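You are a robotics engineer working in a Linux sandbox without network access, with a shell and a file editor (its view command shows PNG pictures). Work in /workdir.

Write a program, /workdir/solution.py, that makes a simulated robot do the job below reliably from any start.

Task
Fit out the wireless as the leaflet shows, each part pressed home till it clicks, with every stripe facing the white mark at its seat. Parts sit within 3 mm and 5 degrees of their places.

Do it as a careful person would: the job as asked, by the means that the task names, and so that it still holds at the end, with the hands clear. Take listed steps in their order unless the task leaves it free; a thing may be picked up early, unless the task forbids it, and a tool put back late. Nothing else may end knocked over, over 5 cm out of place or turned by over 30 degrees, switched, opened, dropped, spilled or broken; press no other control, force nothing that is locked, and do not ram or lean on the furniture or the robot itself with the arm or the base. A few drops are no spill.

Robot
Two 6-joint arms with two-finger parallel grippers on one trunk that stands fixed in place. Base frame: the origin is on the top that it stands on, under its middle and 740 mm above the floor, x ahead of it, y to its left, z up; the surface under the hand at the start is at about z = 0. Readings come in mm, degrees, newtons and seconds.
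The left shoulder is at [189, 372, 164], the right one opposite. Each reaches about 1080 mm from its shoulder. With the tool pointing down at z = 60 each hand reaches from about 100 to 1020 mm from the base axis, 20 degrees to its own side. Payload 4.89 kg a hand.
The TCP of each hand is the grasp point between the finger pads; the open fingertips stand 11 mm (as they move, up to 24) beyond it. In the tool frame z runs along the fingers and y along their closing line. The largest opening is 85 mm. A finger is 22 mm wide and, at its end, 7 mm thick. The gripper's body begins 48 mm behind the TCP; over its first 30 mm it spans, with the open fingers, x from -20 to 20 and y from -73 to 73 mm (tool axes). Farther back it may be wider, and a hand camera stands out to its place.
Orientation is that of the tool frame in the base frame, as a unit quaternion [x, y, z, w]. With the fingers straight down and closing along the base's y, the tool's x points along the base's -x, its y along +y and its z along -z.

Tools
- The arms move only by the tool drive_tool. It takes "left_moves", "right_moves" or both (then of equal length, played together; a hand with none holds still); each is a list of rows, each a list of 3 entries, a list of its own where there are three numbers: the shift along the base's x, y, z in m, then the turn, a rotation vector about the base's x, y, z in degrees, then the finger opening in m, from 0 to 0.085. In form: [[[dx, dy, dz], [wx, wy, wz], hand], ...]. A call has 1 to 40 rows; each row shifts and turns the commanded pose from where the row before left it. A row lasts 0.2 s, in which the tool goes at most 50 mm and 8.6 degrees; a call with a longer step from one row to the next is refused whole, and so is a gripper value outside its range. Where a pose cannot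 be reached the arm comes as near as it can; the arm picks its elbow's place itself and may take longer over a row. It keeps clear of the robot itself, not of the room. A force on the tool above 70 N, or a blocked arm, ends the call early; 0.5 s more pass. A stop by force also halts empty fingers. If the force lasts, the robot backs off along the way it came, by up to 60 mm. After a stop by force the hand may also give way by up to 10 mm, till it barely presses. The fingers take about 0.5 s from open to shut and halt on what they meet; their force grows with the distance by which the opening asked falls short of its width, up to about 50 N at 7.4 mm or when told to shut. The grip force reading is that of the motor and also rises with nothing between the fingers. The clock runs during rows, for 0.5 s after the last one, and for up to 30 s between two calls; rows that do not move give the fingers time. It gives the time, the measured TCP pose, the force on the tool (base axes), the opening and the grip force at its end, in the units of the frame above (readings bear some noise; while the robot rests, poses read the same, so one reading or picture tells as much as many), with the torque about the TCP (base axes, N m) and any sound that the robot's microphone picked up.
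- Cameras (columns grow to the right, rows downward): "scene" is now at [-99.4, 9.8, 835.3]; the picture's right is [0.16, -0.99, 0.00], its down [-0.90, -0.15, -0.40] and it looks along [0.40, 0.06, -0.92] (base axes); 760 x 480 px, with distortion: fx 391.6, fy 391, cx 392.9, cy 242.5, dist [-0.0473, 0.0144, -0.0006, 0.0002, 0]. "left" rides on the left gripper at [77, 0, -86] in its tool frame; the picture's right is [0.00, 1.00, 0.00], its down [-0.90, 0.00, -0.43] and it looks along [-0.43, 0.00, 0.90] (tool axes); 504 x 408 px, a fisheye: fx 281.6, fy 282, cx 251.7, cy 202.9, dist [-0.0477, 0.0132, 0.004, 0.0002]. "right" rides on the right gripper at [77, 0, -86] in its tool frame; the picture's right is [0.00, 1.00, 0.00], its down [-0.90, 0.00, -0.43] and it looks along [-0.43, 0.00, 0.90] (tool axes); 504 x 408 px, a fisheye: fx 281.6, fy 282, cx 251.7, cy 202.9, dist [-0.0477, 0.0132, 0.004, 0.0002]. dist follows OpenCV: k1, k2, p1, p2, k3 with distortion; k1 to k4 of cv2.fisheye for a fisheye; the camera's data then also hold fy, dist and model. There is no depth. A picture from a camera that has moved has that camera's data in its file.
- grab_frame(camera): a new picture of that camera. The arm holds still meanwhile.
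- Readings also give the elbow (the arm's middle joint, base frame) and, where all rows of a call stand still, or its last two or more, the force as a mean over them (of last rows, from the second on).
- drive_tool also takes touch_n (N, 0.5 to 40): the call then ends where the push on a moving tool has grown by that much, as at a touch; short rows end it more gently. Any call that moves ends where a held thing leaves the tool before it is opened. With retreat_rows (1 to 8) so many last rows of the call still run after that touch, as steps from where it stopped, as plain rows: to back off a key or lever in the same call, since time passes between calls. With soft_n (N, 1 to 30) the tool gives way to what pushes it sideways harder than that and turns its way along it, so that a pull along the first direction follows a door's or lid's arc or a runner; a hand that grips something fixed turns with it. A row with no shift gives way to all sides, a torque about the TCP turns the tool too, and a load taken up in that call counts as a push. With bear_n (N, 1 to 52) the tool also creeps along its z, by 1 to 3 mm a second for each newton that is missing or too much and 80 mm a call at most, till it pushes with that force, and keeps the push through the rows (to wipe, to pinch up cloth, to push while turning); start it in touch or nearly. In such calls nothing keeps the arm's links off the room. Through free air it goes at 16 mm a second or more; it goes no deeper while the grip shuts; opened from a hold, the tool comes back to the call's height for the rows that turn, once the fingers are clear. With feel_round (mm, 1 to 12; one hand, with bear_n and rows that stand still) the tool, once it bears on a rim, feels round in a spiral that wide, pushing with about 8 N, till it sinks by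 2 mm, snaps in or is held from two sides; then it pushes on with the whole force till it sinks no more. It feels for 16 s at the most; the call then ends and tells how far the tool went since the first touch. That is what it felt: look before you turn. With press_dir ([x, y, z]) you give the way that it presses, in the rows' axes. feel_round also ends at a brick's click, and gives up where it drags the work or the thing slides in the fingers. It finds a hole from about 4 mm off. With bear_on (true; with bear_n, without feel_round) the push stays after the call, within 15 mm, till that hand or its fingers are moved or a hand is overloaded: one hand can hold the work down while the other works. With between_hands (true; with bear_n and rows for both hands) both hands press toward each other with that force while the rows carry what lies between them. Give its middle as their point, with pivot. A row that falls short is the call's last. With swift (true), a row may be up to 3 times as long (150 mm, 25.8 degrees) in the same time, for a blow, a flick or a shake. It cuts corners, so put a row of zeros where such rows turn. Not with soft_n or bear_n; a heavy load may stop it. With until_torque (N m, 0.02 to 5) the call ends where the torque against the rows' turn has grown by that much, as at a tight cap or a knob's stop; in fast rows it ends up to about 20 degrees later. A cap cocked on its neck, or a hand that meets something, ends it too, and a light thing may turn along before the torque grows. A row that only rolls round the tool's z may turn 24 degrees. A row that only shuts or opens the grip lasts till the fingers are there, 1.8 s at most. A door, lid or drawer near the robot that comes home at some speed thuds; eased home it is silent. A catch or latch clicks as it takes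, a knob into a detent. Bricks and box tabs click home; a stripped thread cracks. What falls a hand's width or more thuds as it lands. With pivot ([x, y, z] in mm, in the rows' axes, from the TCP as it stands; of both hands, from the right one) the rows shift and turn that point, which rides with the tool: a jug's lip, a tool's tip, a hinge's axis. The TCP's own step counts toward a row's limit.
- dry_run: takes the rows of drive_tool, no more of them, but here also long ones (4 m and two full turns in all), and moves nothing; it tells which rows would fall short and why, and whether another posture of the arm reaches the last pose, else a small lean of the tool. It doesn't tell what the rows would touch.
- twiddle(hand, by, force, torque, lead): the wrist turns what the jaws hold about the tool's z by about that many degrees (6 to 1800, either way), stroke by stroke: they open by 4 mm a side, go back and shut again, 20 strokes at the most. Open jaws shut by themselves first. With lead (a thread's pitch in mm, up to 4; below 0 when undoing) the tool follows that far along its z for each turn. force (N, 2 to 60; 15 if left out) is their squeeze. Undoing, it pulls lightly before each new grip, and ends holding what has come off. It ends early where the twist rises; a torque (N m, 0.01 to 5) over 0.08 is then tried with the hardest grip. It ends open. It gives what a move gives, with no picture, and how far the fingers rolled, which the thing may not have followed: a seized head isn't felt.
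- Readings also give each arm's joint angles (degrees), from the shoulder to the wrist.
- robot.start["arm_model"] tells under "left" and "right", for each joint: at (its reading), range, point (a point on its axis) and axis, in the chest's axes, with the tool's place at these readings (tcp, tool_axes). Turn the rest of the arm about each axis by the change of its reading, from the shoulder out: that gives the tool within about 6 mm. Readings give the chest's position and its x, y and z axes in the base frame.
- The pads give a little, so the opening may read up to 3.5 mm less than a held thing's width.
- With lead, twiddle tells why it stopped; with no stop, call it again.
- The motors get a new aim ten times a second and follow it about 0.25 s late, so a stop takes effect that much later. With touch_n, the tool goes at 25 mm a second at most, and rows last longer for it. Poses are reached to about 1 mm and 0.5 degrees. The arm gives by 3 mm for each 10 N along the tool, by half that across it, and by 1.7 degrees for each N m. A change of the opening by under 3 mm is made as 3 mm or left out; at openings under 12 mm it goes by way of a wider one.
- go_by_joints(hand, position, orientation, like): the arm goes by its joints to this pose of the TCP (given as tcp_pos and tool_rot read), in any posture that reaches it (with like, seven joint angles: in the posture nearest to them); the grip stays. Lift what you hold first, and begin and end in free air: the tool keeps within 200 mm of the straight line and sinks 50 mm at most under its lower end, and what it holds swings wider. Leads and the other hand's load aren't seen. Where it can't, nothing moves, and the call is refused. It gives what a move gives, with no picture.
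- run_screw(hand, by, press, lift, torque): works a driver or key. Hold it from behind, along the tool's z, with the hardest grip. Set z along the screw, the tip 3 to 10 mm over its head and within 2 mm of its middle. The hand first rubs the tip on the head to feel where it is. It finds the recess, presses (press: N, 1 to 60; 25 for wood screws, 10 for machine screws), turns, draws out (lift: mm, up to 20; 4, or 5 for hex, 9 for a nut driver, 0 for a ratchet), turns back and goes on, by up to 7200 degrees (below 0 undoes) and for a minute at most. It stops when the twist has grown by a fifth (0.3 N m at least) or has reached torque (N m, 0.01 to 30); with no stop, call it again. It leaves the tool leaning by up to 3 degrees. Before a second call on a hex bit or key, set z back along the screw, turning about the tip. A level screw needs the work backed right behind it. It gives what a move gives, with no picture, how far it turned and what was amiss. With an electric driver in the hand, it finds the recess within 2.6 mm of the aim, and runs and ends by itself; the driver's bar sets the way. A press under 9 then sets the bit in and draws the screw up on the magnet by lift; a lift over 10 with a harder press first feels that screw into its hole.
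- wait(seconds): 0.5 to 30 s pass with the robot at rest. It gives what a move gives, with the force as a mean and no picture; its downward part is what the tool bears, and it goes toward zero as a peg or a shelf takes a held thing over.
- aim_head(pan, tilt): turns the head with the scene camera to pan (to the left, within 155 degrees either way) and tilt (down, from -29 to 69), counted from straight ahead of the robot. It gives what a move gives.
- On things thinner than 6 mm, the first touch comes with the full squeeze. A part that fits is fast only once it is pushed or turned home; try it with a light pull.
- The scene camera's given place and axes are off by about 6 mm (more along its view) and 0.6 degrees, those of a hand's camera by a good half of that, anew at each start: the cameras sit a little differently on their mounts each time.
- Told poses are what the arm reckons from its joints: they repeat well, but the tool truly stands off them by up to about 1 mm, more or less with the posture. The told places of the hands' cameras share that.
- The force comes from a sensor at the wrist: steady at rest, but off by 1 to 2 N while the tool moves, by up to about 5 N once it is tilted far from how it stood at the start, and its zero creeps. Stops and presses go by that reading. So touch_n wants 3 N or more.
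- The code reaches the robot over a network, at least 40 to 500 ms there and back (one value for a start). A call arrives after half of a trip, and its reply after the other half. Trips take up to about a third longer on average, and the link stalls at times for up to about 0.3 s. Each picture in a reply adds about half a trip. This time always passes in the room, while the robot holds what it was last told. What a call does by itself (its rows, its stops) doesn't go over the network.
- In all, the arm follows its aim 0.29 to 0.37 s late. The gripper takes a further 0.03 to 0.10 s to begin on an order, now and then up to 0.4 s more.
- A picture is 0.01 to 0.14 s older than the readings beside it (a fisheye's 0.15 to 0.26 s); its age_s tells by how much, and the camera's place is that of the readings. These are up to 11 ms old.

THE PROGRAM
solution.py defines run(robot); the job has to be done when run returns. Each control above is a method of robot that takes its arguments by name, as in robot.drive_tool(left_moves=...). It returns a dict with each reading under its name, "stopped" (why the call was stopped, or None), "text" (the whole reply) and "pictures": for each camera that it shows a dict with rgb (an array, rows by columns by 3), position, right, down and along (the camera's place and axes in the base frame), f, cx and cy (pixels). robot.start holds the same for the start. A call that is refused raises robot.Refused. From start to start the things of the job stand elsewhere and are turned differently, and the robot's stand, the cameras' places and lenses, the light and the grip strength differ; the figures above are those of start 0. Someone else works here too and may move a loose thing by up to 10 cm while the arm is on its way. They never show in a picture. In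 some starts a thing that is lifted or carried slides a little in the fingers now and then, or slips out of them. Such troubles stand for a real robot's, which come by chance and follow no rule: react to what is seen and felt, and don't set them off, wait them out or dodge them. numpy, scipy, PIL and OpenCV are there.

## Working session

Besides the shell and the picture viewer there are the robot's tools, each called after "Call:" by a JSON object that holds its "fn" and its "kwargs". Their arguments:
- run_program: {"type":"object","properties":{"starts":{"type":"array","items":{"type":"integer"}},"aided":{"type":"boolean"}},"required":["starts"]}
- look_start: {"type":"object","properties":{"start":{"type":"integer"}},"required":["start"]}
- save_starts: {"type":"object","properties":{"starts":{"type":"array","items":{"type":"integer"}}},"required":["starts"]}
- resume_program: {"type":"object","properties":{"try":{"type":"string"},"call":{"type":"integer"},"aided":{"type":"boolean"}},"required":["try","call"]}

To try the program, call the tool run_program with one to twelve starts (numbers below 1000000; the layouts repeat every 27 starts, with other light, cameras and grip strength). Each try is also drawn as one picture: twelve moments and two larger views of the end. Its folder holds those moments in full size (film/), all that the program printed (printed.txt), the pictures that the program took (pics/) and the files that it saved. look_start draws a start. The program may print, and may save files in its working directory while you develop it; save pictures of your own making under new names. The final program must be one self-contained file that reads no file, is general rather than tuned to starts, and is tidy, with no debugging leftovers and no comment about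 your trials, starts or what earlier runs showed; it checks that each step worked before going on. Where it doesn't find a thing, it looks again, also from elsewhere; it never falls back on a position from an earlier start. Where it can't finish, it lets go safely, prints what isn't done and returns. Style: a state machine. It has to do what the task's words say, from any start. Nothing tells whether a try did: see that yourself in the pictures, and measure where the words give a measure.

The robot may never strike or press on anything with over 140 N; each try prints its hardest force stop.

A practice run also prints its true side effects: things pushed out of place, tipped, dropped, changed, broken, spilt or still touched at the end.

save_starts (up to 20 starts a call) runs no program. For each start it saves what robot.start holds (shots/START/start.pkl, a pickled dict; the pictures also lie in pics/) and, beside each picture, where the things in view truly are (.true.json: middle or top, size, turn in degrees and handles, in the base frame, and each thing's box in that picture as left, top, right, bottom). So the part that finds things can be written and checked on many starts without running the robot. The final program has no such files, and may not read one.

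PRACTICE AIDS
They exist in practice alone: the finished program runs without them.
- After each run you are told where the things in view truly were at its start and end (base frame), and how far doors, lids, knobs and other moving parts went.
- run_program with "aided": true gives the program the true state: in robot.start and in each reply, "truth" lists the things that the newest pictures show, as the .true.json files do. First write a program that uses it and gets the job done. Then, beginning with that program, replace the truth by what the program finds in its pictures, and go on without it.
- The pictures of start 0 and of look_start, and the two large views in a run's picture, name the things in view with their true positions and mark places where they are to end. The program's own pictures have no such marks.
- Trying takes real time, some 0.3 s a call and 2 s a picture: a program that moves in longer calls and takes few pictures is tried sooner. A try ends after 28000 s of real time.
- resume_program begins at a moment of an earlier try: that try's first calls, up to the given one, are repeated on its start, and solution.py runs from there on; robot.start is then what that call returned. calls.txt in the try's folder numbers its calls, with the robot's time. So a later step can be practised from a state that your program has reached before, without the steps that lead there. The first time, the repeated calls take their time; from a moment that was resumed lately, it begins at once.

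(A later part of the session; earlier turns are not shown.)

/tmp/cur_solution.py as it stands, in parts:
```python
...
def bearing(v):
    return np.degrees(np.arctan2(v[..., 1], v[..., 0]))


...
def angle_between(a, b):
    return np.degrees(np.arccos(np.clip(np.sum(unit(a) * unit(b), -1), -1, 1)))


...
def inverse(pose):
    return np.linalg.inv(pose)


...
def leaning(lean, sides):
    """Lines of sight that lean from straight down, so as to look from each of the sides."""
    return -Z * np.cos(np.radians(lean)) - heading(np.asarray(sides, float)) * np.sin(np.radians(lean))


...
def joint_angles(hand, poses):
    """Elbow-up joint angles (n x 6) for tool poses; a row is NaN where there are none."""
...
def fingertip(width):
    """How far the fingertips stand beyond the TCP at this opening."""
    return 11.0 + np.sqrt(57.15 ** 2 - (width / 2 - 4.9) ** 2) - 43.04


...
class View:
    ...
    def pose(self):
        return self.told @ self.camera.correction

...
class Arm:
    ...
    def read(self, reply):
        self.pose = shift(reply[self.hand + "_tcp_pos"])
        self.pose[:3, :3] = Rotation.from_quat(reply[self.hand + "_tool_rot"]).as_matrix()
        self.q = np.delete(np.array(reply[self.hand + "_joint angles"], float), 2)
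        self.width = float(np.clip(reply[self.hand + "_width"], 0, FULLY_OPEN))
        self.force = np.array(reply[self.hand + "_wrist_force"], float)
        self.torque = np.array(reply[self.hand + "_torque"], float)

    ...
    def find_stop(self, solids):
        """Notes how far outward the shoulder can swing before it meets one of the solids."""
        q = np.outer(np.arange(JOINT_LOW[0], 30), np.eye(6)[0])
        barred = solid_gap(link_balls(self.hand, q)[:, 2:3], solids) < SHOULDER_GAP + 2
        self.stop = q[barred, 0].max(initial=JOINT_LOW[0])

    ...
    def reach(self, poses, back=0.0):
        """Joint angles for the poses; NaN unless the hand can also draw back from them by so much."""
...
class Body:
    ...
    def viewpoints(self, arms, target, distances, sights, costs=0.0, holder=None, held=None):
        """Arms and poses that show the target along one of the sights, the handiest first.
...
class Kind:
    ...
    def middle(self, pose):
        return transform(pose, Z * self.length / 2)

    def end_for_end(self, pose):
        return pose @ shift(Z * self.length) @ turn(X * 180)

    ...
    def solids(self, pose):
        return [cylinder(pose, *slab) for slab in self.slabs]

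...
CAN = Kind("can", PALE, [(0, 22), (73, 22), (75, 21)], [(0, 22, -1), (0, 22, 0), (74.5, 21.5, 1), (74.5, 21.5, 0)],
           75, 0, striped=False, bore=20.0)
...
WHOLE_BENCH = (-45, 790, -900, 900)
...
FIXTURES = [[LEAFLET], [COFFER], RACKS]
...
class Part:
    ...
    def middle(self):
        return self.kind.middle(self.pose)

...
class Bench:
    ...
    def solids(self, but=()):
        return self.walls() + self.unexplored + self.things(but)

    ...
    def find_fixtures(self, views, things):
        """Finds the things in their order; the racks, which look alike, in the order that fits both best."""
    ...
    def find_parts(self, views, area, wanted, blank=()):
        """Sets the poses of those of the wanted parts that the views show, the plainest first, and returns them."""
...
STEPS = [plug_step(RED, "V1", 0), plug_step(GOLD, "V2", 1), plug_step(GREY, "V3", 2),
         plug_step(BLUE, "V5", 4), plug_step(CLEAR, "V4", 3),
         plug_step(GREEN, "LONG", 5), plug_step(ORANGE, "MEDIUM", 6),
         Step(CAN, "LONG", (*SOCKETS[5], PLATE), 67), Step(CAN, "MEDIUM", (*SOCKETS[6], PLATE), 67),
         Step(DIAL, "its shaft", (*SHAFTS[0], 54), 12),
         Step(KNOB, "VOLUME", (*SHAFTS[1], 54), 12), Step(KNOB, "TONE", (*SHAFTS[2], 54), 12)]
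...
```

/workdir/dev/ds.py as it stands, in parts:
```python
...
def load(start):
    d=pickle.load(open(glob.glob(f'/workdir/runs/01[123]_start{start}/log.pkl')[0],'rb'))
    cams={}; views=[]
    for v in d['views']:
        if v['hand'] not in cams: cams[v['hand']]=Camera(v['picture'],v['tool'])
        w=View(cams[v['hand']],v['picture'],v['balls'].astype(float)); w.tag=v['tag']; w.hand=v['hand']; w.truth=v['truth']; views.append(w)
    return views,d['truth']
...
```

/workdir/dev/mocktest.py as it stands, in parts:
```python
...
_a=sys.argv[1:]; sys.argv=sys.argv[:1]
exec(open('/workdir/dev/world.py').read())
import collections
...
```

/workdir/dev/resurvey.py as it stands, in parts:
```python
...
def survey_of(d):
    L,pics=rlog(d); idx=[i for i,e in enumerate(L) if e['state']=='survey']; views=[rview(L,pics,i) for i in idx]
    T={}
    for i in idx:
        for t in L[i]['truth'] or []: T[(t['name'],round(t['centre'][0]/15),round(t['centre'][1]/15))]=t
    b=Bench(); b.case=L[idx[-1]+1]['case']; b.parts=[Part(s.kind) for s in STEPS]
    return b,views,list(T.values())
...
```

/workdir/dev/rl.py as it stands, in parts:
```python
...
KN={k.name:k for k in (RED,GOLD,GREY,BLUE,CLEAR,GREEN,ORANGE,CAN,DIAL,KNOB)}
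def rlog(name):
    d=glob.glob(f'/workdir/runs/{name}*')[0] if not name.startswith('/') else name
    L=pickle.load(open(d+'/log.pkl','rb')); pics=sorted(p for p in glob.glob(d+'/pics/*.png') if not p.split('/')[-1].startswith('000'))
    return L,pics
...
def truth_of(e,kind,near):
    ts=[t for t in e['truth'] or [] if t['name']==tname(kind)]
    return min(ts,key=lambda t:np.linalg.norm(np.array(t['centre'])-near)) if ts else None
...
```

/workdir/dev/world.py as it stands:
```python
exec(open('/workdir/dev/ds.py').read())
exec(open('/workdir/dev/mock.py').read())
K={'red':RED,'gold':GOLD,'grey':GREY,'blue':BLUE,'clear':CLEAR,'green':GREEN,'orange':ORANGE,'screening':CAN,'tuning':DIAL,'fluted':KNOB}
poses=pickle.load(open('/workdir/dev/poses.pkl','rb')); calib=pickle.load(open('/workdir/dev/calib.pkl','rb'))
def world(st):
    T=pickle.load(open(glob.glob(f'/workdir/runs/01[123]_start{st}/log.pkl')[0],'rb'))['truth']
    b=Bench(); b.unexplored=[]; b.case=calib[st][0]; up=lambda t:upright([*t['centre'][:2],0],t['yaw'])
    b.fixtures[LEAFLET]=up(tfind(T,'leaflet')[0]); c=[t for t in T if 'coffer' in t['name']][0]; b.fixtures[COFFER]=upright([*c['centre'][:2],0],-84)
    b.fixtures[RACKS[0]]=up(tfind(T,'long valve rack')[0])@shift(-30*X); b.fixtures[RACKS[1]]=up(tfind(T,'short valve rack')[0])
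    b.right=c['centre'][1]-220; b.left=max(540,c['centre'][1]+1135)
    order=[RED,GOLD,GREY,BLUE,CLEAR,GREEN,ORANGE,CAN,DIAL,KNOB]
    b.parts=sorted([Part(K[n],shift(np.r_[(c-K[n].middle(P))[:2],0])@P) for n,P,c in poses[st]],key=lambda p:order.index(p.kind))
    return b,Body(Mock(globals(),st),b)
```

```bash
cd /workdir && python3 dev/summ.py 023_start48 023_start49 023_start50 | cut -c1-1500
```

```text
== 023_start48
red va #17 s h12.4 h2.6 K0.1 F28.9 i-0.8 T+0
gold v #29 s h2.4 K0.6 F39.9 i0.0 T+1
grey v #40 s h2.4 K0.1 F34.4 i0.2 T+0
blue v #51 s h2.2 K-0.6 F23.1 i-0.7 T+0
clear  #62 r0.5 |#64 pass_to_top: the clear valve is not plainly seen in the hand| FIND_IN_HAND |#66 found 0.55 1| r0.5 s h2.8 K-1.4 F23.5 i0.5 T+0
green  #78 s h11.4 h2.5 K-0.3 F27.8 i-1.6 T+0
orange #89 s h1.8 K-0.3 F23.8 i0.7 T+1
can    #101 h1.5 F24.7 i0.0 T+31
can    #113 |#113 approach: the can's ends can't be looked at|
dial   #113 h1.8 sk 3.2 [-1.2 -1.3 6. ] a0.5 F35.4 i-0.7 T+0
knob   #119 h10.0 h1.4 F37.1 i0.0 T+179
knob   #124 h0.5 F27.4 i0.0 T+49
       #129 |#129 Not done: can at MEDIUM|
== 023_start49
red va #18 s h1.9 K-1.1 F23.9 i-0.3 T+0
gold v #29 s h1.9 K-1.0 F24.6 i-0.7 T-1
grey v #40 s h2.6 K0.9 F25. i-0.4 T+0
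blue v #51 s0.57 h3.6 K-1.4 F26.6 i-0.3 T+0
clear  #62 r0.48 |#64 pass_to_top: the clear valve is not plainly seen in the hand| FIND_IN_HAND |#66 found 0.62 3| r0.51 s h1.5 K1.0 F25.9 i0.4 T+1
green  #78 s h3.4 K0.5 F29.7 i-0.2 T+1
orange #89 s0.93 m1.63 h4.6 h4.6 |#99 centre_key: the orange coil's key is not in its keyway| s h1.7 K0.4 F33.9 i-0.4 T+0
can    #106 h0.3 i0.0 T-10
can    #117 |#117 approach: the can's ends can't be looked at|
dial   #117 r0.51 h10.4 h1.4 sk 2.3 [0.1 0.1 2.8] a-0.5 F39.9 i0.1 T+0
knob   #123 h8.5 h8.3 felt -0.1 [ 0.3 -1.6] F19.5 i0.0 T-179
knob   #128 h0.8 F28.2 i0.0 T-115
       #133 |#133 Not done: can at MEDIUM|
== 023_start50
red va #17 s h0.1 K-0.2 F25.5 i-0.8 T+0
gold v #28 s h5.9 h5.9 K-0.6 F31.6 i-0.4 T+0
grey v #39 s m0.77 h0.5 K0.2 F26.1 i-0.0 T+0
blue v #50 r0.24 FIND_IN_HAND |#52 found 0.73 59| |#55 pass_to_top: the hands can't meet| LAY_DOWN r0.27 FIND_IN_HAND |#57 found 0.9 60| |#60 pass_to_top: the hands can't meet| LAY_DOWN s m0.87 h13.8 h13.8 felt 13.6 [1.9 5.1] |#70 feel_round: the blue valve does not go in| s h1.1 K-1.8 F23.4 i-1.5 T-2
clear  #77 s h3.0 K-1.2 F26.7 i0.2 T+0
green  #88 s h1.7 K0.2 F35.9 i-0.6 T+0
orange #99 s h3.9 K-0.3 F28.4 i-0.3 T+0
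can    #110 |#110 approach: the can is not where it was| SEARCH SEARCH |#127 approach: the can's ends can't be looked at|
can    #127 r0.53 |#131 pass_to_top: the can is not plainly seen in the hand| FIND_IN_HAND |#133 found 0.7 1| h15.1 h15.1 felt -0.4 [0.1 1.4] snap i0.0 T+90
dial   #144 h1.4 sk 2.2 [0.1 0.1 2.5] a2.1 a0.1 F37.7 i-0.4 T+0
knob   #151 h0.7 F39.4 i0.0 T-74
knob   #156 h0.3 F20.5 i0.0 T-7
       #161 |#161 Not done: can at LONG|
```

```bash
cd /workdir && python3 dev/summ.py 023_start45 023_start46 023_start47 023_start51 023_start52 | grep -E "==|\||[A-Z]{4}|felt" | cut -c1-420; timeout 500 python3 dev/mocktest.py "[21,22,23]" | cut -c1-600; sed -n '/#110\] next_step/,/#127\] next_step/p' runs/023_start50/trace.txt | cut -c1-150 | head -30
```

```text
== 023_start45
green  #73 r0.49 |#75 pass_to_top: the green coil is not plainly seen in the hand| FIND_IN_HAND |#77 found 0.81 5| s h10.9 h9.9 felt -0.7 [-1.7 -0.5] snap i-0.2 T+0
knob   #129 h9.6 h3.3 TAMP F42.2 i0.0 T+50
== 023_start46
grey v #40 r0.28 FIND_IN_HAND |#42 found 0.86 60| |#45 pass_to_top: the hands can't meet| LAY_DOWN r0.45 |#47 pass_to_top: the grey valve is not plainly seen in the hand| FIND_IN_HAND |#49 found 0.92 100| |#52 pass_to_top: the hands can't meet| LAY_DOWN s m0.7 h1.5 K2.2 F34.8 i0.7 T+1
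orange #97 s h11.4 h11.2 felt 1.7 [-0.5 -2.5] K-0.2 F30.4 i0.0 T-1
can    #108 h14.4 h14.4 felt 1.6 [-2.1 2.2] TAMP F35.2 i0.0 T-88
== 023_start47
grey v #39 s PASS_BACK s h2.2 K0.7 F38. i0.8 T+1
knob   #131 |#131 approach: the knob is not where it was| SEARCH SEARCH |#133 search: the knob was not found| SEARCH h8.9 h0.8 F35.9 i0.0 T-61
knob   #151 h3.2 TAMP F32.3 i0.0 T+165
== 023_start51
red va #18 |#19 STOP stopped in row 5 (right hand): the held thing left the tool; the commanded pose is now the measured one 138.4| |#19 grasp: a part slipped out of the right hand| SEARCH LAY_DOWN s h1.6 K-0.3 F39. i-0.8 T-1
blue v #55 s h14.6 h14.6 felt 2.0 [-1.8 -1.3] K-0.2 F23.7 i0.3 T+0
clear  #66 r0.51 |#68 pass_to_top: the clear valve is not plainly seen in the hand| FIND_IN_HAND |#70 found 0.54 4| r0.48 s h3.0 K-0.0 F22.1 i1.2/0.59 T+0
== 023_start52
blue v #50 |#51 STOP stopped in row 5 (right hand): the held thing left the tool; the commanded pose is now the measured one 446.6| |#51 grasp: a part slipped out of the right hand| SEARCH s h3.6 K-1.5 F24.4 i-0.1 T+0
clear  #63 r0.5 |#65 pass_to_top: the clear valve is not plainly seen in the hand| FIND_IN_HAND |#67 found 0.56 64| |#70 pass_to_top: the hands can't meet| LAY_DOWN LAY_DOWN r0.52 |#74 pass_to_top: the clear valve is not plainly seen in the hand| FIND_IN_HAND |#76 found 0.56 9| s h13.2 h2.6 K-1.3 F24.8 i-0.8 T+0
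green  #88 |#89 STOP stopped in row 4 (left hand): the held thing left the tool; the commanded pose is now the measured one 778.1| |#89 grasp: a part slipped out of the left hand| SEARCH s h1.5 K0.9 F22.9 i0.1 T+1
orange #101 r0.52 FIND_IN_HAND |#103 found 0.82 1| s h2.2 K0.3 F25.2 i0.4 T+1
can    #115 h10.7 h10.7 felt -3.3 [-0.7 2. ] F31.3 i0.0 T-91
21 t833 cpu19 [] ['gold valve:pass_to_top:the gold valve is not plainly seen in the hand', 'orange coil:pass_to_top:the orange coil is not plainly seen in the hand']
22 t831 cpu34 [] []
23 t881 cpu25 [] ['blue valve:pass_to_top:the blue valve is not plainly seen in the hand', 'can:pass_to_top:the can is not plainly seen in the hand']
{'plan_ahead': (3, 0.01, 0.0), 'next_step': (39, 0.0, 0.0), 'approach': (36, 0.59, 9.0), 'grasp': (36, 0.15, 8.5), 'pass_to_top': (31, 0.36, 18.8), 'measure': (27, 0.34, 16.7), 'come_over_seat': (36, 0.39, 8.5), 'lower': (36, 0.0, 2.0), 'press': (36, 0.0, 4.2), 'inspect': (36, 0.17, 4.9), 'recover': (4, 0.0, 1.2), 'find_in_hand': (10, 1.15, 16.6), 'finish': (3, 0.0, 0.0)}
[1032s cpu44 #110] next_step can
[1032s cpu44 #110] approach 
approach: the can is not where it was
[1044s cpu45 #112] recover 
[1046s cpu45 #112] approach 
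[1046s cpu45 #112] search 
[1049s cpu46 #113] approach 
approach: the can is not where it was
[1052s cpu46 #114] recover 
[1054s cpu46 #114] approach 
[1054s cpu46 #114] search 
[1104s cpu51 #127] approach 
approach: the can's ends can't be looked at
[1104s cpu51 #127] recover 
[1110s cpu51 #127] approach 
approach: the can's ends can't be looked at
[1110s cpu52 #127] recover 
[1112s cpu52 #127] approach 
approach: the can's ends can't be looked at
[1112s cpu52 #127] recover 
[1113s cpu52 #127] approach 
approach: the can's ends can't be looked at
[1113s cpu52 #127] recover 
[1114s cpu52 #127] approach 
approach: the can's ends can't be looked at
[1114s cpu52 #127] recover 
[1116s cpu52 #127] approach 
approach: the can's ends can't be looked at
[1116s cpu52 #127] recover 
[1117s cpu52 #127] approach 
```

```bash
cd /workdir && cat dev/world.py dev/show.py; cat src/g_case.py | head -40
```

```text
exec(open('/workdir/dev/ds.py').read())
exec(open('/workdir/dev/mock.py').read())
K={'red':RED,'gold':GOLD,'grey':GREY,'blue':BLUE,'clear':CLEAR,'green':GREEN,'orange':ORANGE,'screening':CAN,'tuning':DIAL,'fluted':KNOB}
poses=pickle.load(open('/workdir/dev/poses.pkl','rb')); calib=pickle.load(open('/workdir/dev/calib.pkl','rb'))
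def world(st):
    T=pickle.load(open(glob.glob(f'/workdir/runs/01[123]_start{st}/log.pkl')[0],'rb'))['truth']
    b=Bench(); b.unexplored=[]; b.case=calib[st][0]; up=lambda t:upright([*t['centre'][:2],0],t['yaw'])
    b.fixtures[LEAFLET]=up(tfind(T,'leaflet')[0]); c=[t for t in T if 'coffer' in t['name']][0]; b.fixtures[COFFER]=upright([*c['centre'][:2],0],-84)
    b.fixtures[RACKS[0]]=up(tfind(T,'long valve rack')[0])@shift(-30*X); b.fixtures[RACKS[1]]=up(tfind(T,'short valve rack')[0])
    b.right=c['centre'][1]-220; b.left=max(540,c['centre'][1]+1135)
    order=[RED,GOLD,GREY,BLUE,CLEAR,GREEN,ORANGE,CAN,DIAL,KNOB]
    b.parts=sorted([Part(K[n],shift(np.r_[(c-K[n].middle(P))[:2],0])@P) for n,P,c in poses[st]],key=lambda p:order.index(p.kind))
    return b,Body(Mock(globals(),st),b)
"""show.py RUN i j k ... : the looks with the believed hold / part drawn"""
_a=__import__('sys').argv[1:]
exec(open('/workdir/dev/rl.py').read())
L,pics=rlog(_a[0]); ims=[]; half=int(__import__('os').environ.get('HALF',0))
for i in map(int,_a[1:]):
    e=L[i]; v=rview(L,pics,i); k=KN.get(e['step']); W=None
    if e['hold']: W=e['tools'][e['hold'][0]]@e['hold'][2]
    elif e['part'] is not None: W=e['part']
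    im=cv2.resize(v.rgb,None,fx=2,fy=2,interpolation=cv2.INTER_CUBIC)
    if W is not None:
        try: im=draw(v,k,W,2,im=im)
        except Exception as x: print(x)
        t=truth_of(e,k,k.middle(W))
        print(i,e['state'],e['hand'],'believed',np.round(k.middle(W)),np.round(W[:3,2],2),'true',t and (t['centre'],t['yaw'],t['tilt']))
    if half and W is not None: im=crop(im,v,k.middle(W),half,2)
    else: im=cv2.resize(im,None,fx=.5,fy=.5,interpolation=cv2.INTER_AREA)
    ims.append(label(im[::-1,::-1],f"{i} {e['state']} {e['hand']}"))
save(tile(ims,min(3,len(ims))))


# ---------------------------------------------------------------- the case, and the cameras' true seats

PLATE, SOCKET_TOP = 50.0, 65.0
SOCKETS = [(x, 52.0) for x in (-120.0, -60.0, 0.0, 60.0, 120.0)] + [(-120.0, -40.0), (120.0, -40.0)]
SHAFTS = [(0.0, -40.0), (-60.0, -45.0), (60.0, -45.0)]
PRINTS = ([(x, 20.0, 10, 7) for x, _ in SOCKETS[:5]]  # middle and half size of the labels on the plate
          + [(-120.0, -79.0, 19, 6), (120.0, -79.0, 21, 6), (-60.0, -69.0, 20, 6), (60.0, -69.0, 18, 6),
             (0.0, -72.0, 7, 7), (0.0, -15.0, 22, 8)])
GRAIN = 0.5
CASE_PATTERN = [(patch((-145, 145), (-80, 80), 20), "black grey brown", 0.4),
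                (border(170, 105), "wood rack cream", 0.4), (border(152, 87), "wood rack cream", -0.4),
                (np.concatenate([ring(9, 4, socket) for socket in SOCKETS]), "brown", 0.2)]


@dataclass
class Landmark:
    centre: np.ndarray
    image: np.ndarray

    def points(self, reach=0.0):
        half_y, half_x = (np.array(self.image.shape) - 1) / 2 * GRAIN + reach
        return self.centre + grid(np.arange(-half_x, half_x + 0.1, GRAIN), np.arange(-half_y, half_y + 0.1, GRAIN))

    def in_sight(self, view, case, solids):
        points = transform(case, self.points()[::6, ::6].reshape(-1, 3))
        steep = angle_between(view.eye - points.mean(0), Z) < 52
        return steep and view.shows(points).all() and not any(solid.hides(view.eye, points).any() for solid in solids)

    def spot(self, view, case, reach):
        """The pixel at which the view shows this mark, or None."""
        around = lookup(view.grey, view.project(transform(case, self.points(reach))))
        fit = cv2.matchTemplate(around, self.image, cv2.TM_CCOEFF_NORMED)
        row, col = np.unravel_index(fit.argmax(), fit.shape)
        if fit.max() < 0.65 or not (0 < row < len(fit) - 1 and 0 < col < len(fit) - 1):
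            return None
        offset = np.array([col + summit(fit[row, col - 1:col + 2]), row + summit(fit[row - 1:row + 2, col]), 0])
        return view.project(transform(case, self.centre + offset * GRAIN - [reach, reach, 0]))
```

```bash
cd /workdir && cat dev/mock.py | head -60; cat src/d_camera.py | sed -n 1,75p; HALF=0 python3 dev/show.py 023_start50 110 111 112 113 126
```

```text
"""kinematic stand-in for the robot (no pictures)"""
import pickle,json,numpy as np
from scipy.spatial.transform import Rotation as Rot
class Mock:
    class Refused(Exception): pass
    def __init__(s,S,start,truth=None):
        s.S=S; s.start=pickle.load(open(f'/workdir/shots/{start}/start.pkl','rb')); s.r=dict(s.start); s.t=0; s.truth=truth or json.load(open(f'/workdir/shots/{start}/pics/000_scene.true.json'))['things']
        s.pose={}; s.mount={}; s.calls=0; s.hold={}
        for h in('left','right'):
            P=np.eye(4); P[:3,3]=s.start[h+'_tcp_pos']; P[:3,:3]=Rot.from_quat(s.start[h+'_tool_rot']).as_matrix(); s.pose[h]=P
            s.mount[h]=np.linalg.inv(P)@S['picture_pose'](s.start['pictures'][h])
    def drive_tool(s,left_moves=None,right_moves=None,**k):
        s.r=dict(s.r); s.r['stopped']=None; s.calls+=1
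        for h,rows in(('left',left_moves),('right',right_moves)):
            if not rows: continue
            assert len(rows)<=40
            P=s.pose[h]
            for d,w,o in rows:
                assert np.linalg.norm(d)<=.05 and (np.linalg.norm(w)<=8.6 or np.linalg.norm(w)<=24 and np.linalg.norm(d)<1e-6),(d,w)
                P=P.copy(); P[:3,3]+=np.array(d)*1000; P[:3,:3]=Rot.from_rotvec(w,degrees=True).as_matrix()@P[:3,:3]; s.t+=.2
            s.t+=.8; s.pose[h]=P; q=s.S['joint_angles'](h,P)[0]; assert not np.isnan(q[0]),P
            s.r[h+'_tcp_pos']=P[:3,3]; s.r[h+'_tool_rot']=Rot.from_matrix(P[:3,:3]).as_quat(); s.r[h+'_joint angles']=np.insert(q,2,0); s.r[h+'_width']=o*1000 if o>0 else s.hold[h]
        s.r['time']=s.t
        return s.r
    def grab_frame(s,camera):
        C=s.pose[camera]@s.mount[camera]; p=dict(s.start['pictures'][camera]); p.update(position=C[:3,3],right=C[:3,0],down=C[:3,1],along=C[:3,2]); s.t+=1
        return dict(pictures={camera:p},truth=s.truth)


# ---------------------------------------------------------------- cameras

def picture_pose(picture):
    return frame(picture["position"], picture["along"], picture["right"])


class Camera:
    """The fisheye on a hand. Its true seat is the told one times a correction."""

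    CLEAR_SIGHT = unit([0.0, -0.25, 1.0])  # the middle of what the fingers leave free

    def __init__(self, picture, tool):
        self.focal = np.array([picture["f"], picture["fy"]])
        self.centre = np.array([picture["cx"], picture["cy"]])
        self.dist = np.array(picture["dist"], float)
        self.shape = picture["rgb"].shape[:2]
        self.mount = inverse(tool) @ picture_pose(picture)
        self.correction = np.eye(4)
        self.line_of_sight = self.mount[:3, :3] @ self.CLEAR_SIGHT

    def stretch(self, angle):
        k, t = self.dist, angle * angle
        return 1 + t * (k[0] + t * (k[1] + t * (k[2] + t * k[3])))

    def pixels(self, local):
        across = np.hypot(local[..., 0], local[..., 1]) + 1e-9
        angle = np.minimum(np.arctan2(across, local[..., 2]), 1.7)
        return local[..., :2] * (angle * self.stretch(angle) / across)[..., None] * self.focal + self.centre

    def sees(self, pixels, border=3):
        """Whether the pixels lie in the picture, short of its black corners."""
        inside = np.all((pixels > border) & (pixels < np.array(self.shape[::-1]) - 1 - border), -1)
        return inside & (np.linalg.norm(pixels - self.centre, axis=-1) < 290 - border)

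    def would_show(self, pose, points, balls, masked):
        """Whether from this pose the points would show, past the balls and outside the masked pixels."""
        offset, centres = points - pose[:3, 3], balls[:, :3] - pose[:3, 3]
        pixels, along = self.pixels(offset @ pose[:3, :3]), unit(offset) @ centres.T
        hidden = (along > 0) & (np.sum(centres ** 2, 1) - along ** 2 < balls[:, 3] ** 2)
        return self.sees(pixels) & ~hidden.any(1) & (lookup(masked.view(np.uint8), pixels, cv2.INTER_NEAREST) == 0)

    def aims(self, target, distances, sights, yaws):
        """Tool poses that have the target in clear sight, along each of the lines of sight."""
        sight = frame(self.mount[:3, 3], self.line_of_sight, X)
        lines = np.array([frame(target - distance * unit(line), line) for distance in distances for line in sights])
        return (lines[:, None] @ spins(yaws) @ inverse(sight)).reshape(-1, 4, 4)


class View:
    """A picture, with the distance at which the robot blocks the sight at each pixel."""

    def __init__(self, camera, picture, robot_balls):
        self.camera, self.picture = camera, picture
        self.rgb, self.told = picture["rgb"], picture_pose(picture)
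        self.layers = {}
        self.blocked = self.shadow(np.concatenate([robot_balls, COLUMN_BALLS]))

    @property
    def pose(self):
        return self.told @ self.camera.correction

    @property
    def eye(self):
        return self.pose[:3, 3]

    def project(self, points):
        pose = self.pose
        return self.camera.pixels((points - pose[:3, 3]) @ pose[:3, :3])

    def shadow(self, balls):
        depth = np.full(self.camera.shape, 5000, np.uint16)
        offset = balls[:, :3] - self.eye
        distance, pixels = np.linalg.norm(offset, axis=1), self.project(balls[:, :3])
110 approach right believed [ 367. -222.   21.] [1.   0.02 0.01] true ([367.0, -222.0, 22.0], 0.0, 90)
111 approach right believed [ 369. -222.   22.] [-1.   -0.01 -0.03] true ([307.0, -146.0, 23.0], -21.0, 90)
113 approach left believed [ 307. -148.   21.] [-0.43 -0.9  -0.02] true ([307.0, -146.0, 23.0], -21.0, 90)
```

View /workdir/v/a.png

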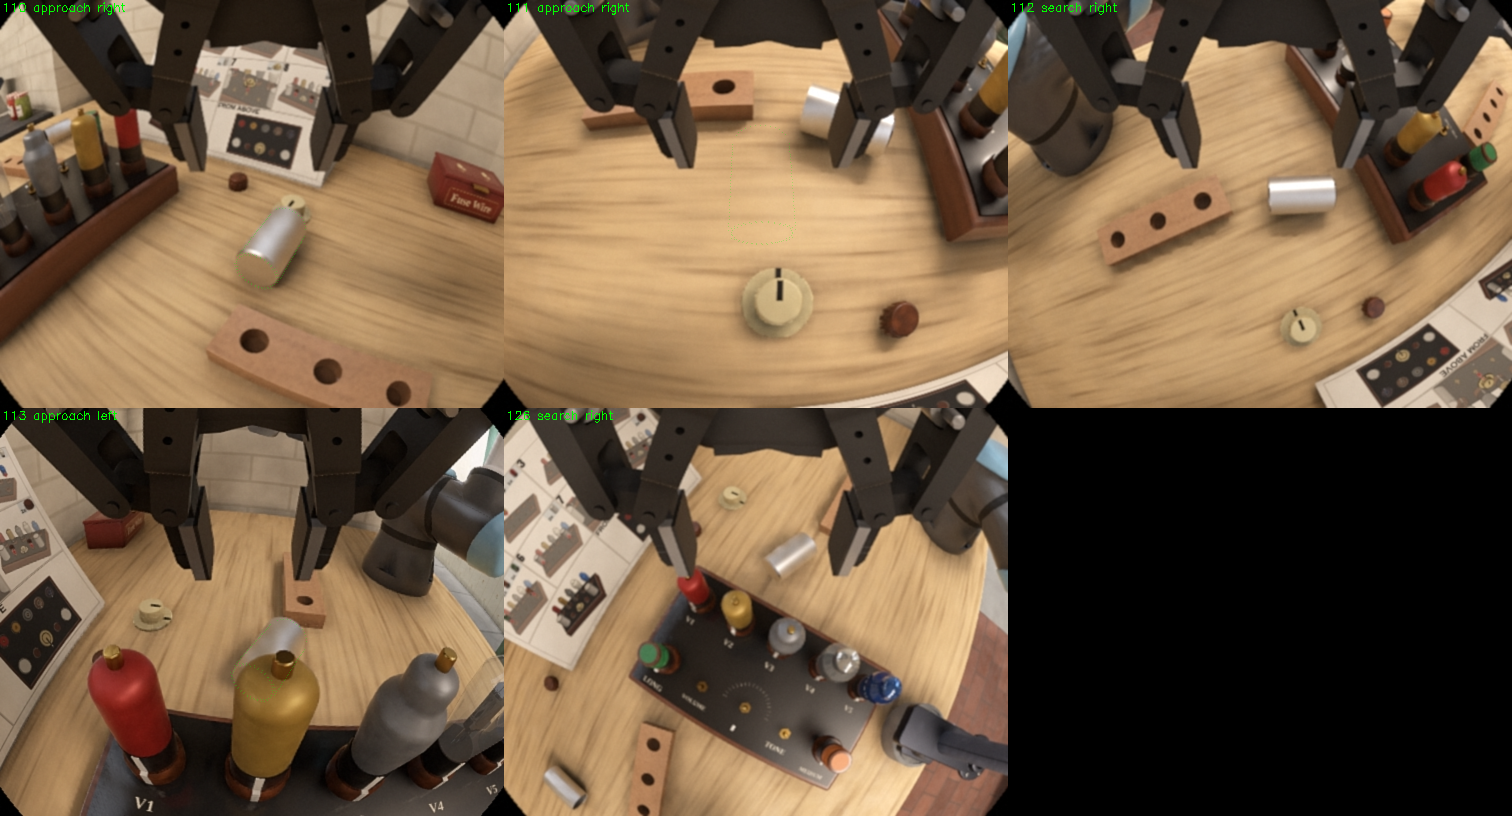

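```bash
cd /workdir && cat > /tmp/m1.py <<'EOF'
import sys
exec(open('/workdir/dev/world.py').read())
np.set_printoptions(suppress=True,linewidth=200,precision=1)
for run,lay in(('023_start48',21),('023_start49',22)):
    L=pickle.load(open(f'/workdir/runs/{run}/log.pkl','rb')); b,body=world(lay); b.case=L[112]['case']
    for s,p in zip(STEPS[:7],b.parts): p.seat=s.seat
    can=min([p for p in b.parts if p.kind is CAN],key=lambda p:p.middle[0]); print(can.middle,can.pose[:3,2])
    for right,left in((b.right,b.left),(-540,540)):
      b.right,b.left=right,left
      for end in (can.pose,CAN.end_for_end(can.pose)):
        side = bearing(-end[:3, 2]) + np.array([0, -25, 25]); sights = np.concatenate([leaning(lean, side) for lean in (40, 30, 22)])
        g=list(itertools.islice(body.viewpoints(body.arms,end[:3,3],[200,250],sights,np.repeat([0,300,900],3)),200))
        print(run,end[:3,3],len(g),[(a.hand,np.round(a.reach(p)[0]).tolist()) for a,p in g[:2]])
    for a in body.arms: a.find_stop([solid for step in STEPS for solid in step.kind.solids(b.case @ step.seat)]); print(a.stop,joint_angles(a.hand,L[112]['tools'][a.hand]))
EOF
python3 /tmp/m1.py; sed -n '/#113\] next_step can/,/next_step dial/p' runs/023_start48/trace.txt | cut -c1-150 | head -20;  sed -n '/#117\] next_step can/,/next_step dial/p' runs/023_start49/trace.txt | cut -c1-150 | head -12
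```

```text
[134.  138.   21.8] [1. 0. 0.]
023_start48 [ 96.5 137.5  21.6] 164 [('left', [84.0, -17.0, 142.0, 125.0, 119.0, 72.0]), ('left', [90.0, -20.0, 136.0, 113.0, 119.0, 79.0])]
023_start48 [171.5 138.5  22. ] 200 [('left', [19.0, 4.0, 117.0, 84.0, 73.0, -58.0]), ('left', [7.0, 5.0, 122.0, 82.0, 74.0, 64.0])]
023_start48 [ 96.5 137.5  21.6] 86 [('right', [85.0, 26.0, 90.0, 103.0, 116.0, 95.0]), ('right', [85.0, 32.0, 82.0, 95.0, 116.0, 74.0])]
023_start48 [171.5 138.5  22. ] 200 [('left', [19.0, 4.0, 117.0, 84.0, 73.0, -58.0]), ('left', [7.0, 5.0, 122.0, 82.0, 74.0, 64.0])]
-120.0 [[  34.8   32.1   73.5   80.6   59.6 -136.6]]
-120.0 [[ 20.2 -24.8  69.8  44.8  90.1 -29.4]]
[ 81.  156.   21.9] [ 0.5 -0.8  0. ]
023_start49 [ 60.6 187.5  21.8] 124 [('right', [88.0, 32.0, 81.0, 97.0, 114.0, 121.0]), ('right', [85.0, 36.0, 71.0, 84.0, 107.0, 142.0])]
023_start49 [101.4 124.5  21.9] 162 [('left', [31.0, 1.0, 119.0, 82.0, 80.0, 98.0]), ('right', [47.0, 19.0, 101.0, 98.0, 56.0, -31.0])]
023_start49 [ 60.6 187.5  21.8] 106 [('right', [88.0, 32.0, 81.0, 97.0, 114.0, 121.0]), ('right', [85.0, 36.0, 71.0, 84.0, 107.0, 142.0])]
023_start49 [101.4 124.5  21.9] 124 [('left', [31.0, 1.0, 119.0, 82.0, 80.0, 98.0]), ('right', [47.0, 19.0, 101.0, 98.0, 56.0, -31.0])]
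-120.0 [[ 69.    5.6 137.8 185.7 110.1   0.2]]
-120.0 [[ 10.5  -1.3 117.   72.5  53.8 -87.4]]
[1034s cpu43 #113] next_step can
[1034s cpu43 #113] approach 
approach: the can's ends can't be looked at
[1034s cpu43 #113] recover 
[1036s cpu43 #113] approach 
approach: the can's ends can't be looked at
[1036s cpu43 #113] recover 
[1037s cpu43 #113] approach 
approach: the can's ends can't be looked at
[1037s cpu43 #113] recover 
[1038s cpu43 #113] approach 
approach: the can's ends can't be looked at
[1038s cpu44 #113] recover 
[1040s cpu44 #113] approach 
approach: the can's ends can't be looked at
[1040s cpu44 #113] recover 
[1041s cpu44 #113] approach 
approach: the can's ends can't be looked at
[1041s cpu44 #113] recover 
[1042s cpu44 #113] approach 
[1007s cpu46 #117] next_step can
[1007s cpu46 #117] approach 
approach: the can's ends can't be looked at
[1007s cpu46 #117] recover 
[1008s cpu46 #117] approach 
approach: the can's ends can't be looked at
[1008s cpu46 #117] recover 
[1010s cpu46 #117] approach 
approach: the can's ends can't be looked at
[1010s cpu46 #117] recover 
[1011s cpu46 #117] approach 
approach: the can's ends can't be looked at
```

```bash
cd /workdir && python3 dev/resurvey.py 023_start48 023_start49 023_start50; cat > /tmp/m2.py <<'EOF'
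__name__='x'
exec(open('/workdir/dev/resurvey.py').read())
for run in('023_start48','023_start49'):
    b,views,T=survey_of('/workdir/runs/'+run); b.find_fixtures(views,FIXTURES); b.find_parts(views,WHOLE_BENCH,b.parts)
    print([(np.round(p.middle),round(p.score,2)) for p in b.parts if p.kind is CAN and p.pose is not None], b.left,b.right)
    L,pics=rlog(run); print([(i,e['state'],e['step'],None if e['part'] is None else np.round(e['part'][:3,3])) for i,e in enumerate(L) if e['step']=='can' and e['state']=='approach'])
EOF
python3 /tmp/m2.py
```

```text
023_start48 [np.float64(1.33), np.float64(1.43), np.float64(1.1)] ['can [ 756. -651.] off 452 score 0.99']
023_start49 [np.float64(1.16), np.float64(1.47), np.float64(1.34)] ['can [ 765. -455.] off 586 score 0.92']
023_start50 [np.float64(1.32), np.float64(1.46), np.float64(1.22)] []
[(array([ 495., -282.,   22.]), np.float64(1.28)), (array([ 756., -651.,   22.]), np.float64(0.99))] 662.0 -694.0
[(101, 'approach', 'can', array([ 518., -312.,   23.])), (102, 'approach', 'can', array([ 520., -314.,   22.])), (103, 'approach', 'can', array([ 474., -255.,   19.]))]
[(array([307., -88.,  22.]), np.float64(1.29)), (array([ 765., -455.,   22.]), np.float64(0.92))] 710.0 -646.0
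[(106, 'approach', 'can', array([337., -66.,  22.])), (107, 'approach', 'can', array([ 276., -109.,   23.]))]
```

```bash
cd /workdir && cat > /tmp/m3.py <<'EOF'
exec(open('/workdir/dev/rl.py').read())
rows=[]
for d in sorted(glob.glob('/workdir/runs/02[0-9]_*')):
    L=pickle.load(open(d+'/log.pkl','rb'))
    for i,e in enumerate(L):
        if e['state']=='grasp' and e['hold'] and KN[e['step']].lies:
            k=KN[e['step']]; H=e['hold'][2]; W=e['tools'][e['hold'][0]]@H; t=truth_of(e,k,k.middle(W))
            if not t: continue
            P=inverse(H); tip=fingertip(30)
            # where the tool's axis passes the part's axis
            o,a=P[:3,3],P[:3,2]; s=-(o[:2]@a[:2])/(a[:2]@a[:2]); h=o[2]+s*a[2]
            rows.append((k.name[:5],d[-7:],round(h),round(tip-s),round(90-angle_between(a,Z)),round(angle_between(e['tools'][e['hold'][0]][:3,2],-Z)),round(t['tilt']-angle_between(W[:3,2],Z))))
import collections
print(len(rows))
for r in rows:
    if abs(r[-1])>7: print(r)
for names in(('grey ','blue ','clear'),('red v','gold '),('green','orang','can')):
    c=collections.Counter((r[2],r[3],abs(r[-1])>7) for r in rows if r[0] in names); print(names,sorted(c.items()))
EOF
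python3 /tmp/m3.py
```

```text
217
('red v', '_start7', 23, 10, 0, 1, 63)
('grey ', 'start32', 23, 10, 0, 3, 64)
('clear', 'start32', 23, 10, 0, 13, 65)
('red v', 'start33', 6, 5, 0, 24, 19)
('grey ', 'start46', 23, 10, 0, 3, 59)
('blue ', 'start50', 23, 10, 0, 2, 62)
('blue ', 'start50', 23, 10, 0, 3, 60)
('grey ', 'blue ', 'clear') [((14, 5, False), 1), ((23, 5, False), 2), ((23, 10, False), 55), ((23, 10, True), 5), ((29, 5, False), 1), ((29, 10, False), 3), ((35, 10, False), 2), ((41, 5, False), 2), ((41, 10, False), 3), ((47, 5, False), 2), ((53, 11, False), 1)]
('red v', 'gold ') [((6, 5, False), 1), ((6, 5, True), 1), ((17, 10, False), 3), ((23, 5, False), 2), ((23, 10, False), 30), ((23, 10, True), 1), ((29, 10, False), 4), ((35, 10, False), 4), ((41, 5, False), 1), ((41, 10, False), 1), ((62, 5, False), 1), ((71, 10, False), 1)]
('green', 'orang', 'can') [((17, 10, False), 1), ((17, 12, False), 39), ((23, 5, False), 2), ((23, 10, False), 42), ((23, 12, False), 3), ((29, 10, False), 2), ((70, 12, False), 1)]
```

```bash
cd /workdir && sed -n '/#131\] next_step knob/,/#151\] next_step/p' runs/023_start47/trace.txt | cut -c1-150 | head -24; python3 dev/show.py 023_start47 131 132 145 146; python3 dev/resurvey.py 023_start47
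```

```text
[1129s cpu48 #131] next_step knob
[1129s cpu48 #131] approach 
approach: the knob is not where it was
[1133s cpu49 #132] recover 
[1135s cpu49 #132] approach 
[1135s cpu49 #132] search 
[1139s cpu49 #133] approach 
[1139s cpu49 #133] search 
search: the knob was not found
[1180s cpu53 #145] recover 
[1184s cpu53 #145] approach 
[1184s cpu53 #145] search 
[1187s cpu54 #146] approach 
[1202s cpu54 #147] grasp 
  refit 0.93
[1211s cpu54 #148] come_over_seat 
[1215s cpu54 #149] lower 
touch at 8.9 [0.4 0.  0.7] 
touch at 0.8 [-0.2 -0.5  2.4] 
[1226s cpu54 #150] align 
[1226s cpu54 #150] press 
  push -0.1 [-2.5 -2.  12.6] 
  push -0.2 [-5.  -4.  23.9] 
  push -1.4 [-3.  -2.3 31.1] 
131 approach left believed [175.  67.   9.] [-0. -0.  1.] true ([176.0, 65.0, 9.0], -110.0, 0)
146 approach right believed [176.  66.   9.] [-0. -0.  1.] true ([176.0, 65.0, 9.0], -110.0, 0)
023_start47 [np.float64(1.31), np.float64(1.48), np.float64(1.45)] []
```

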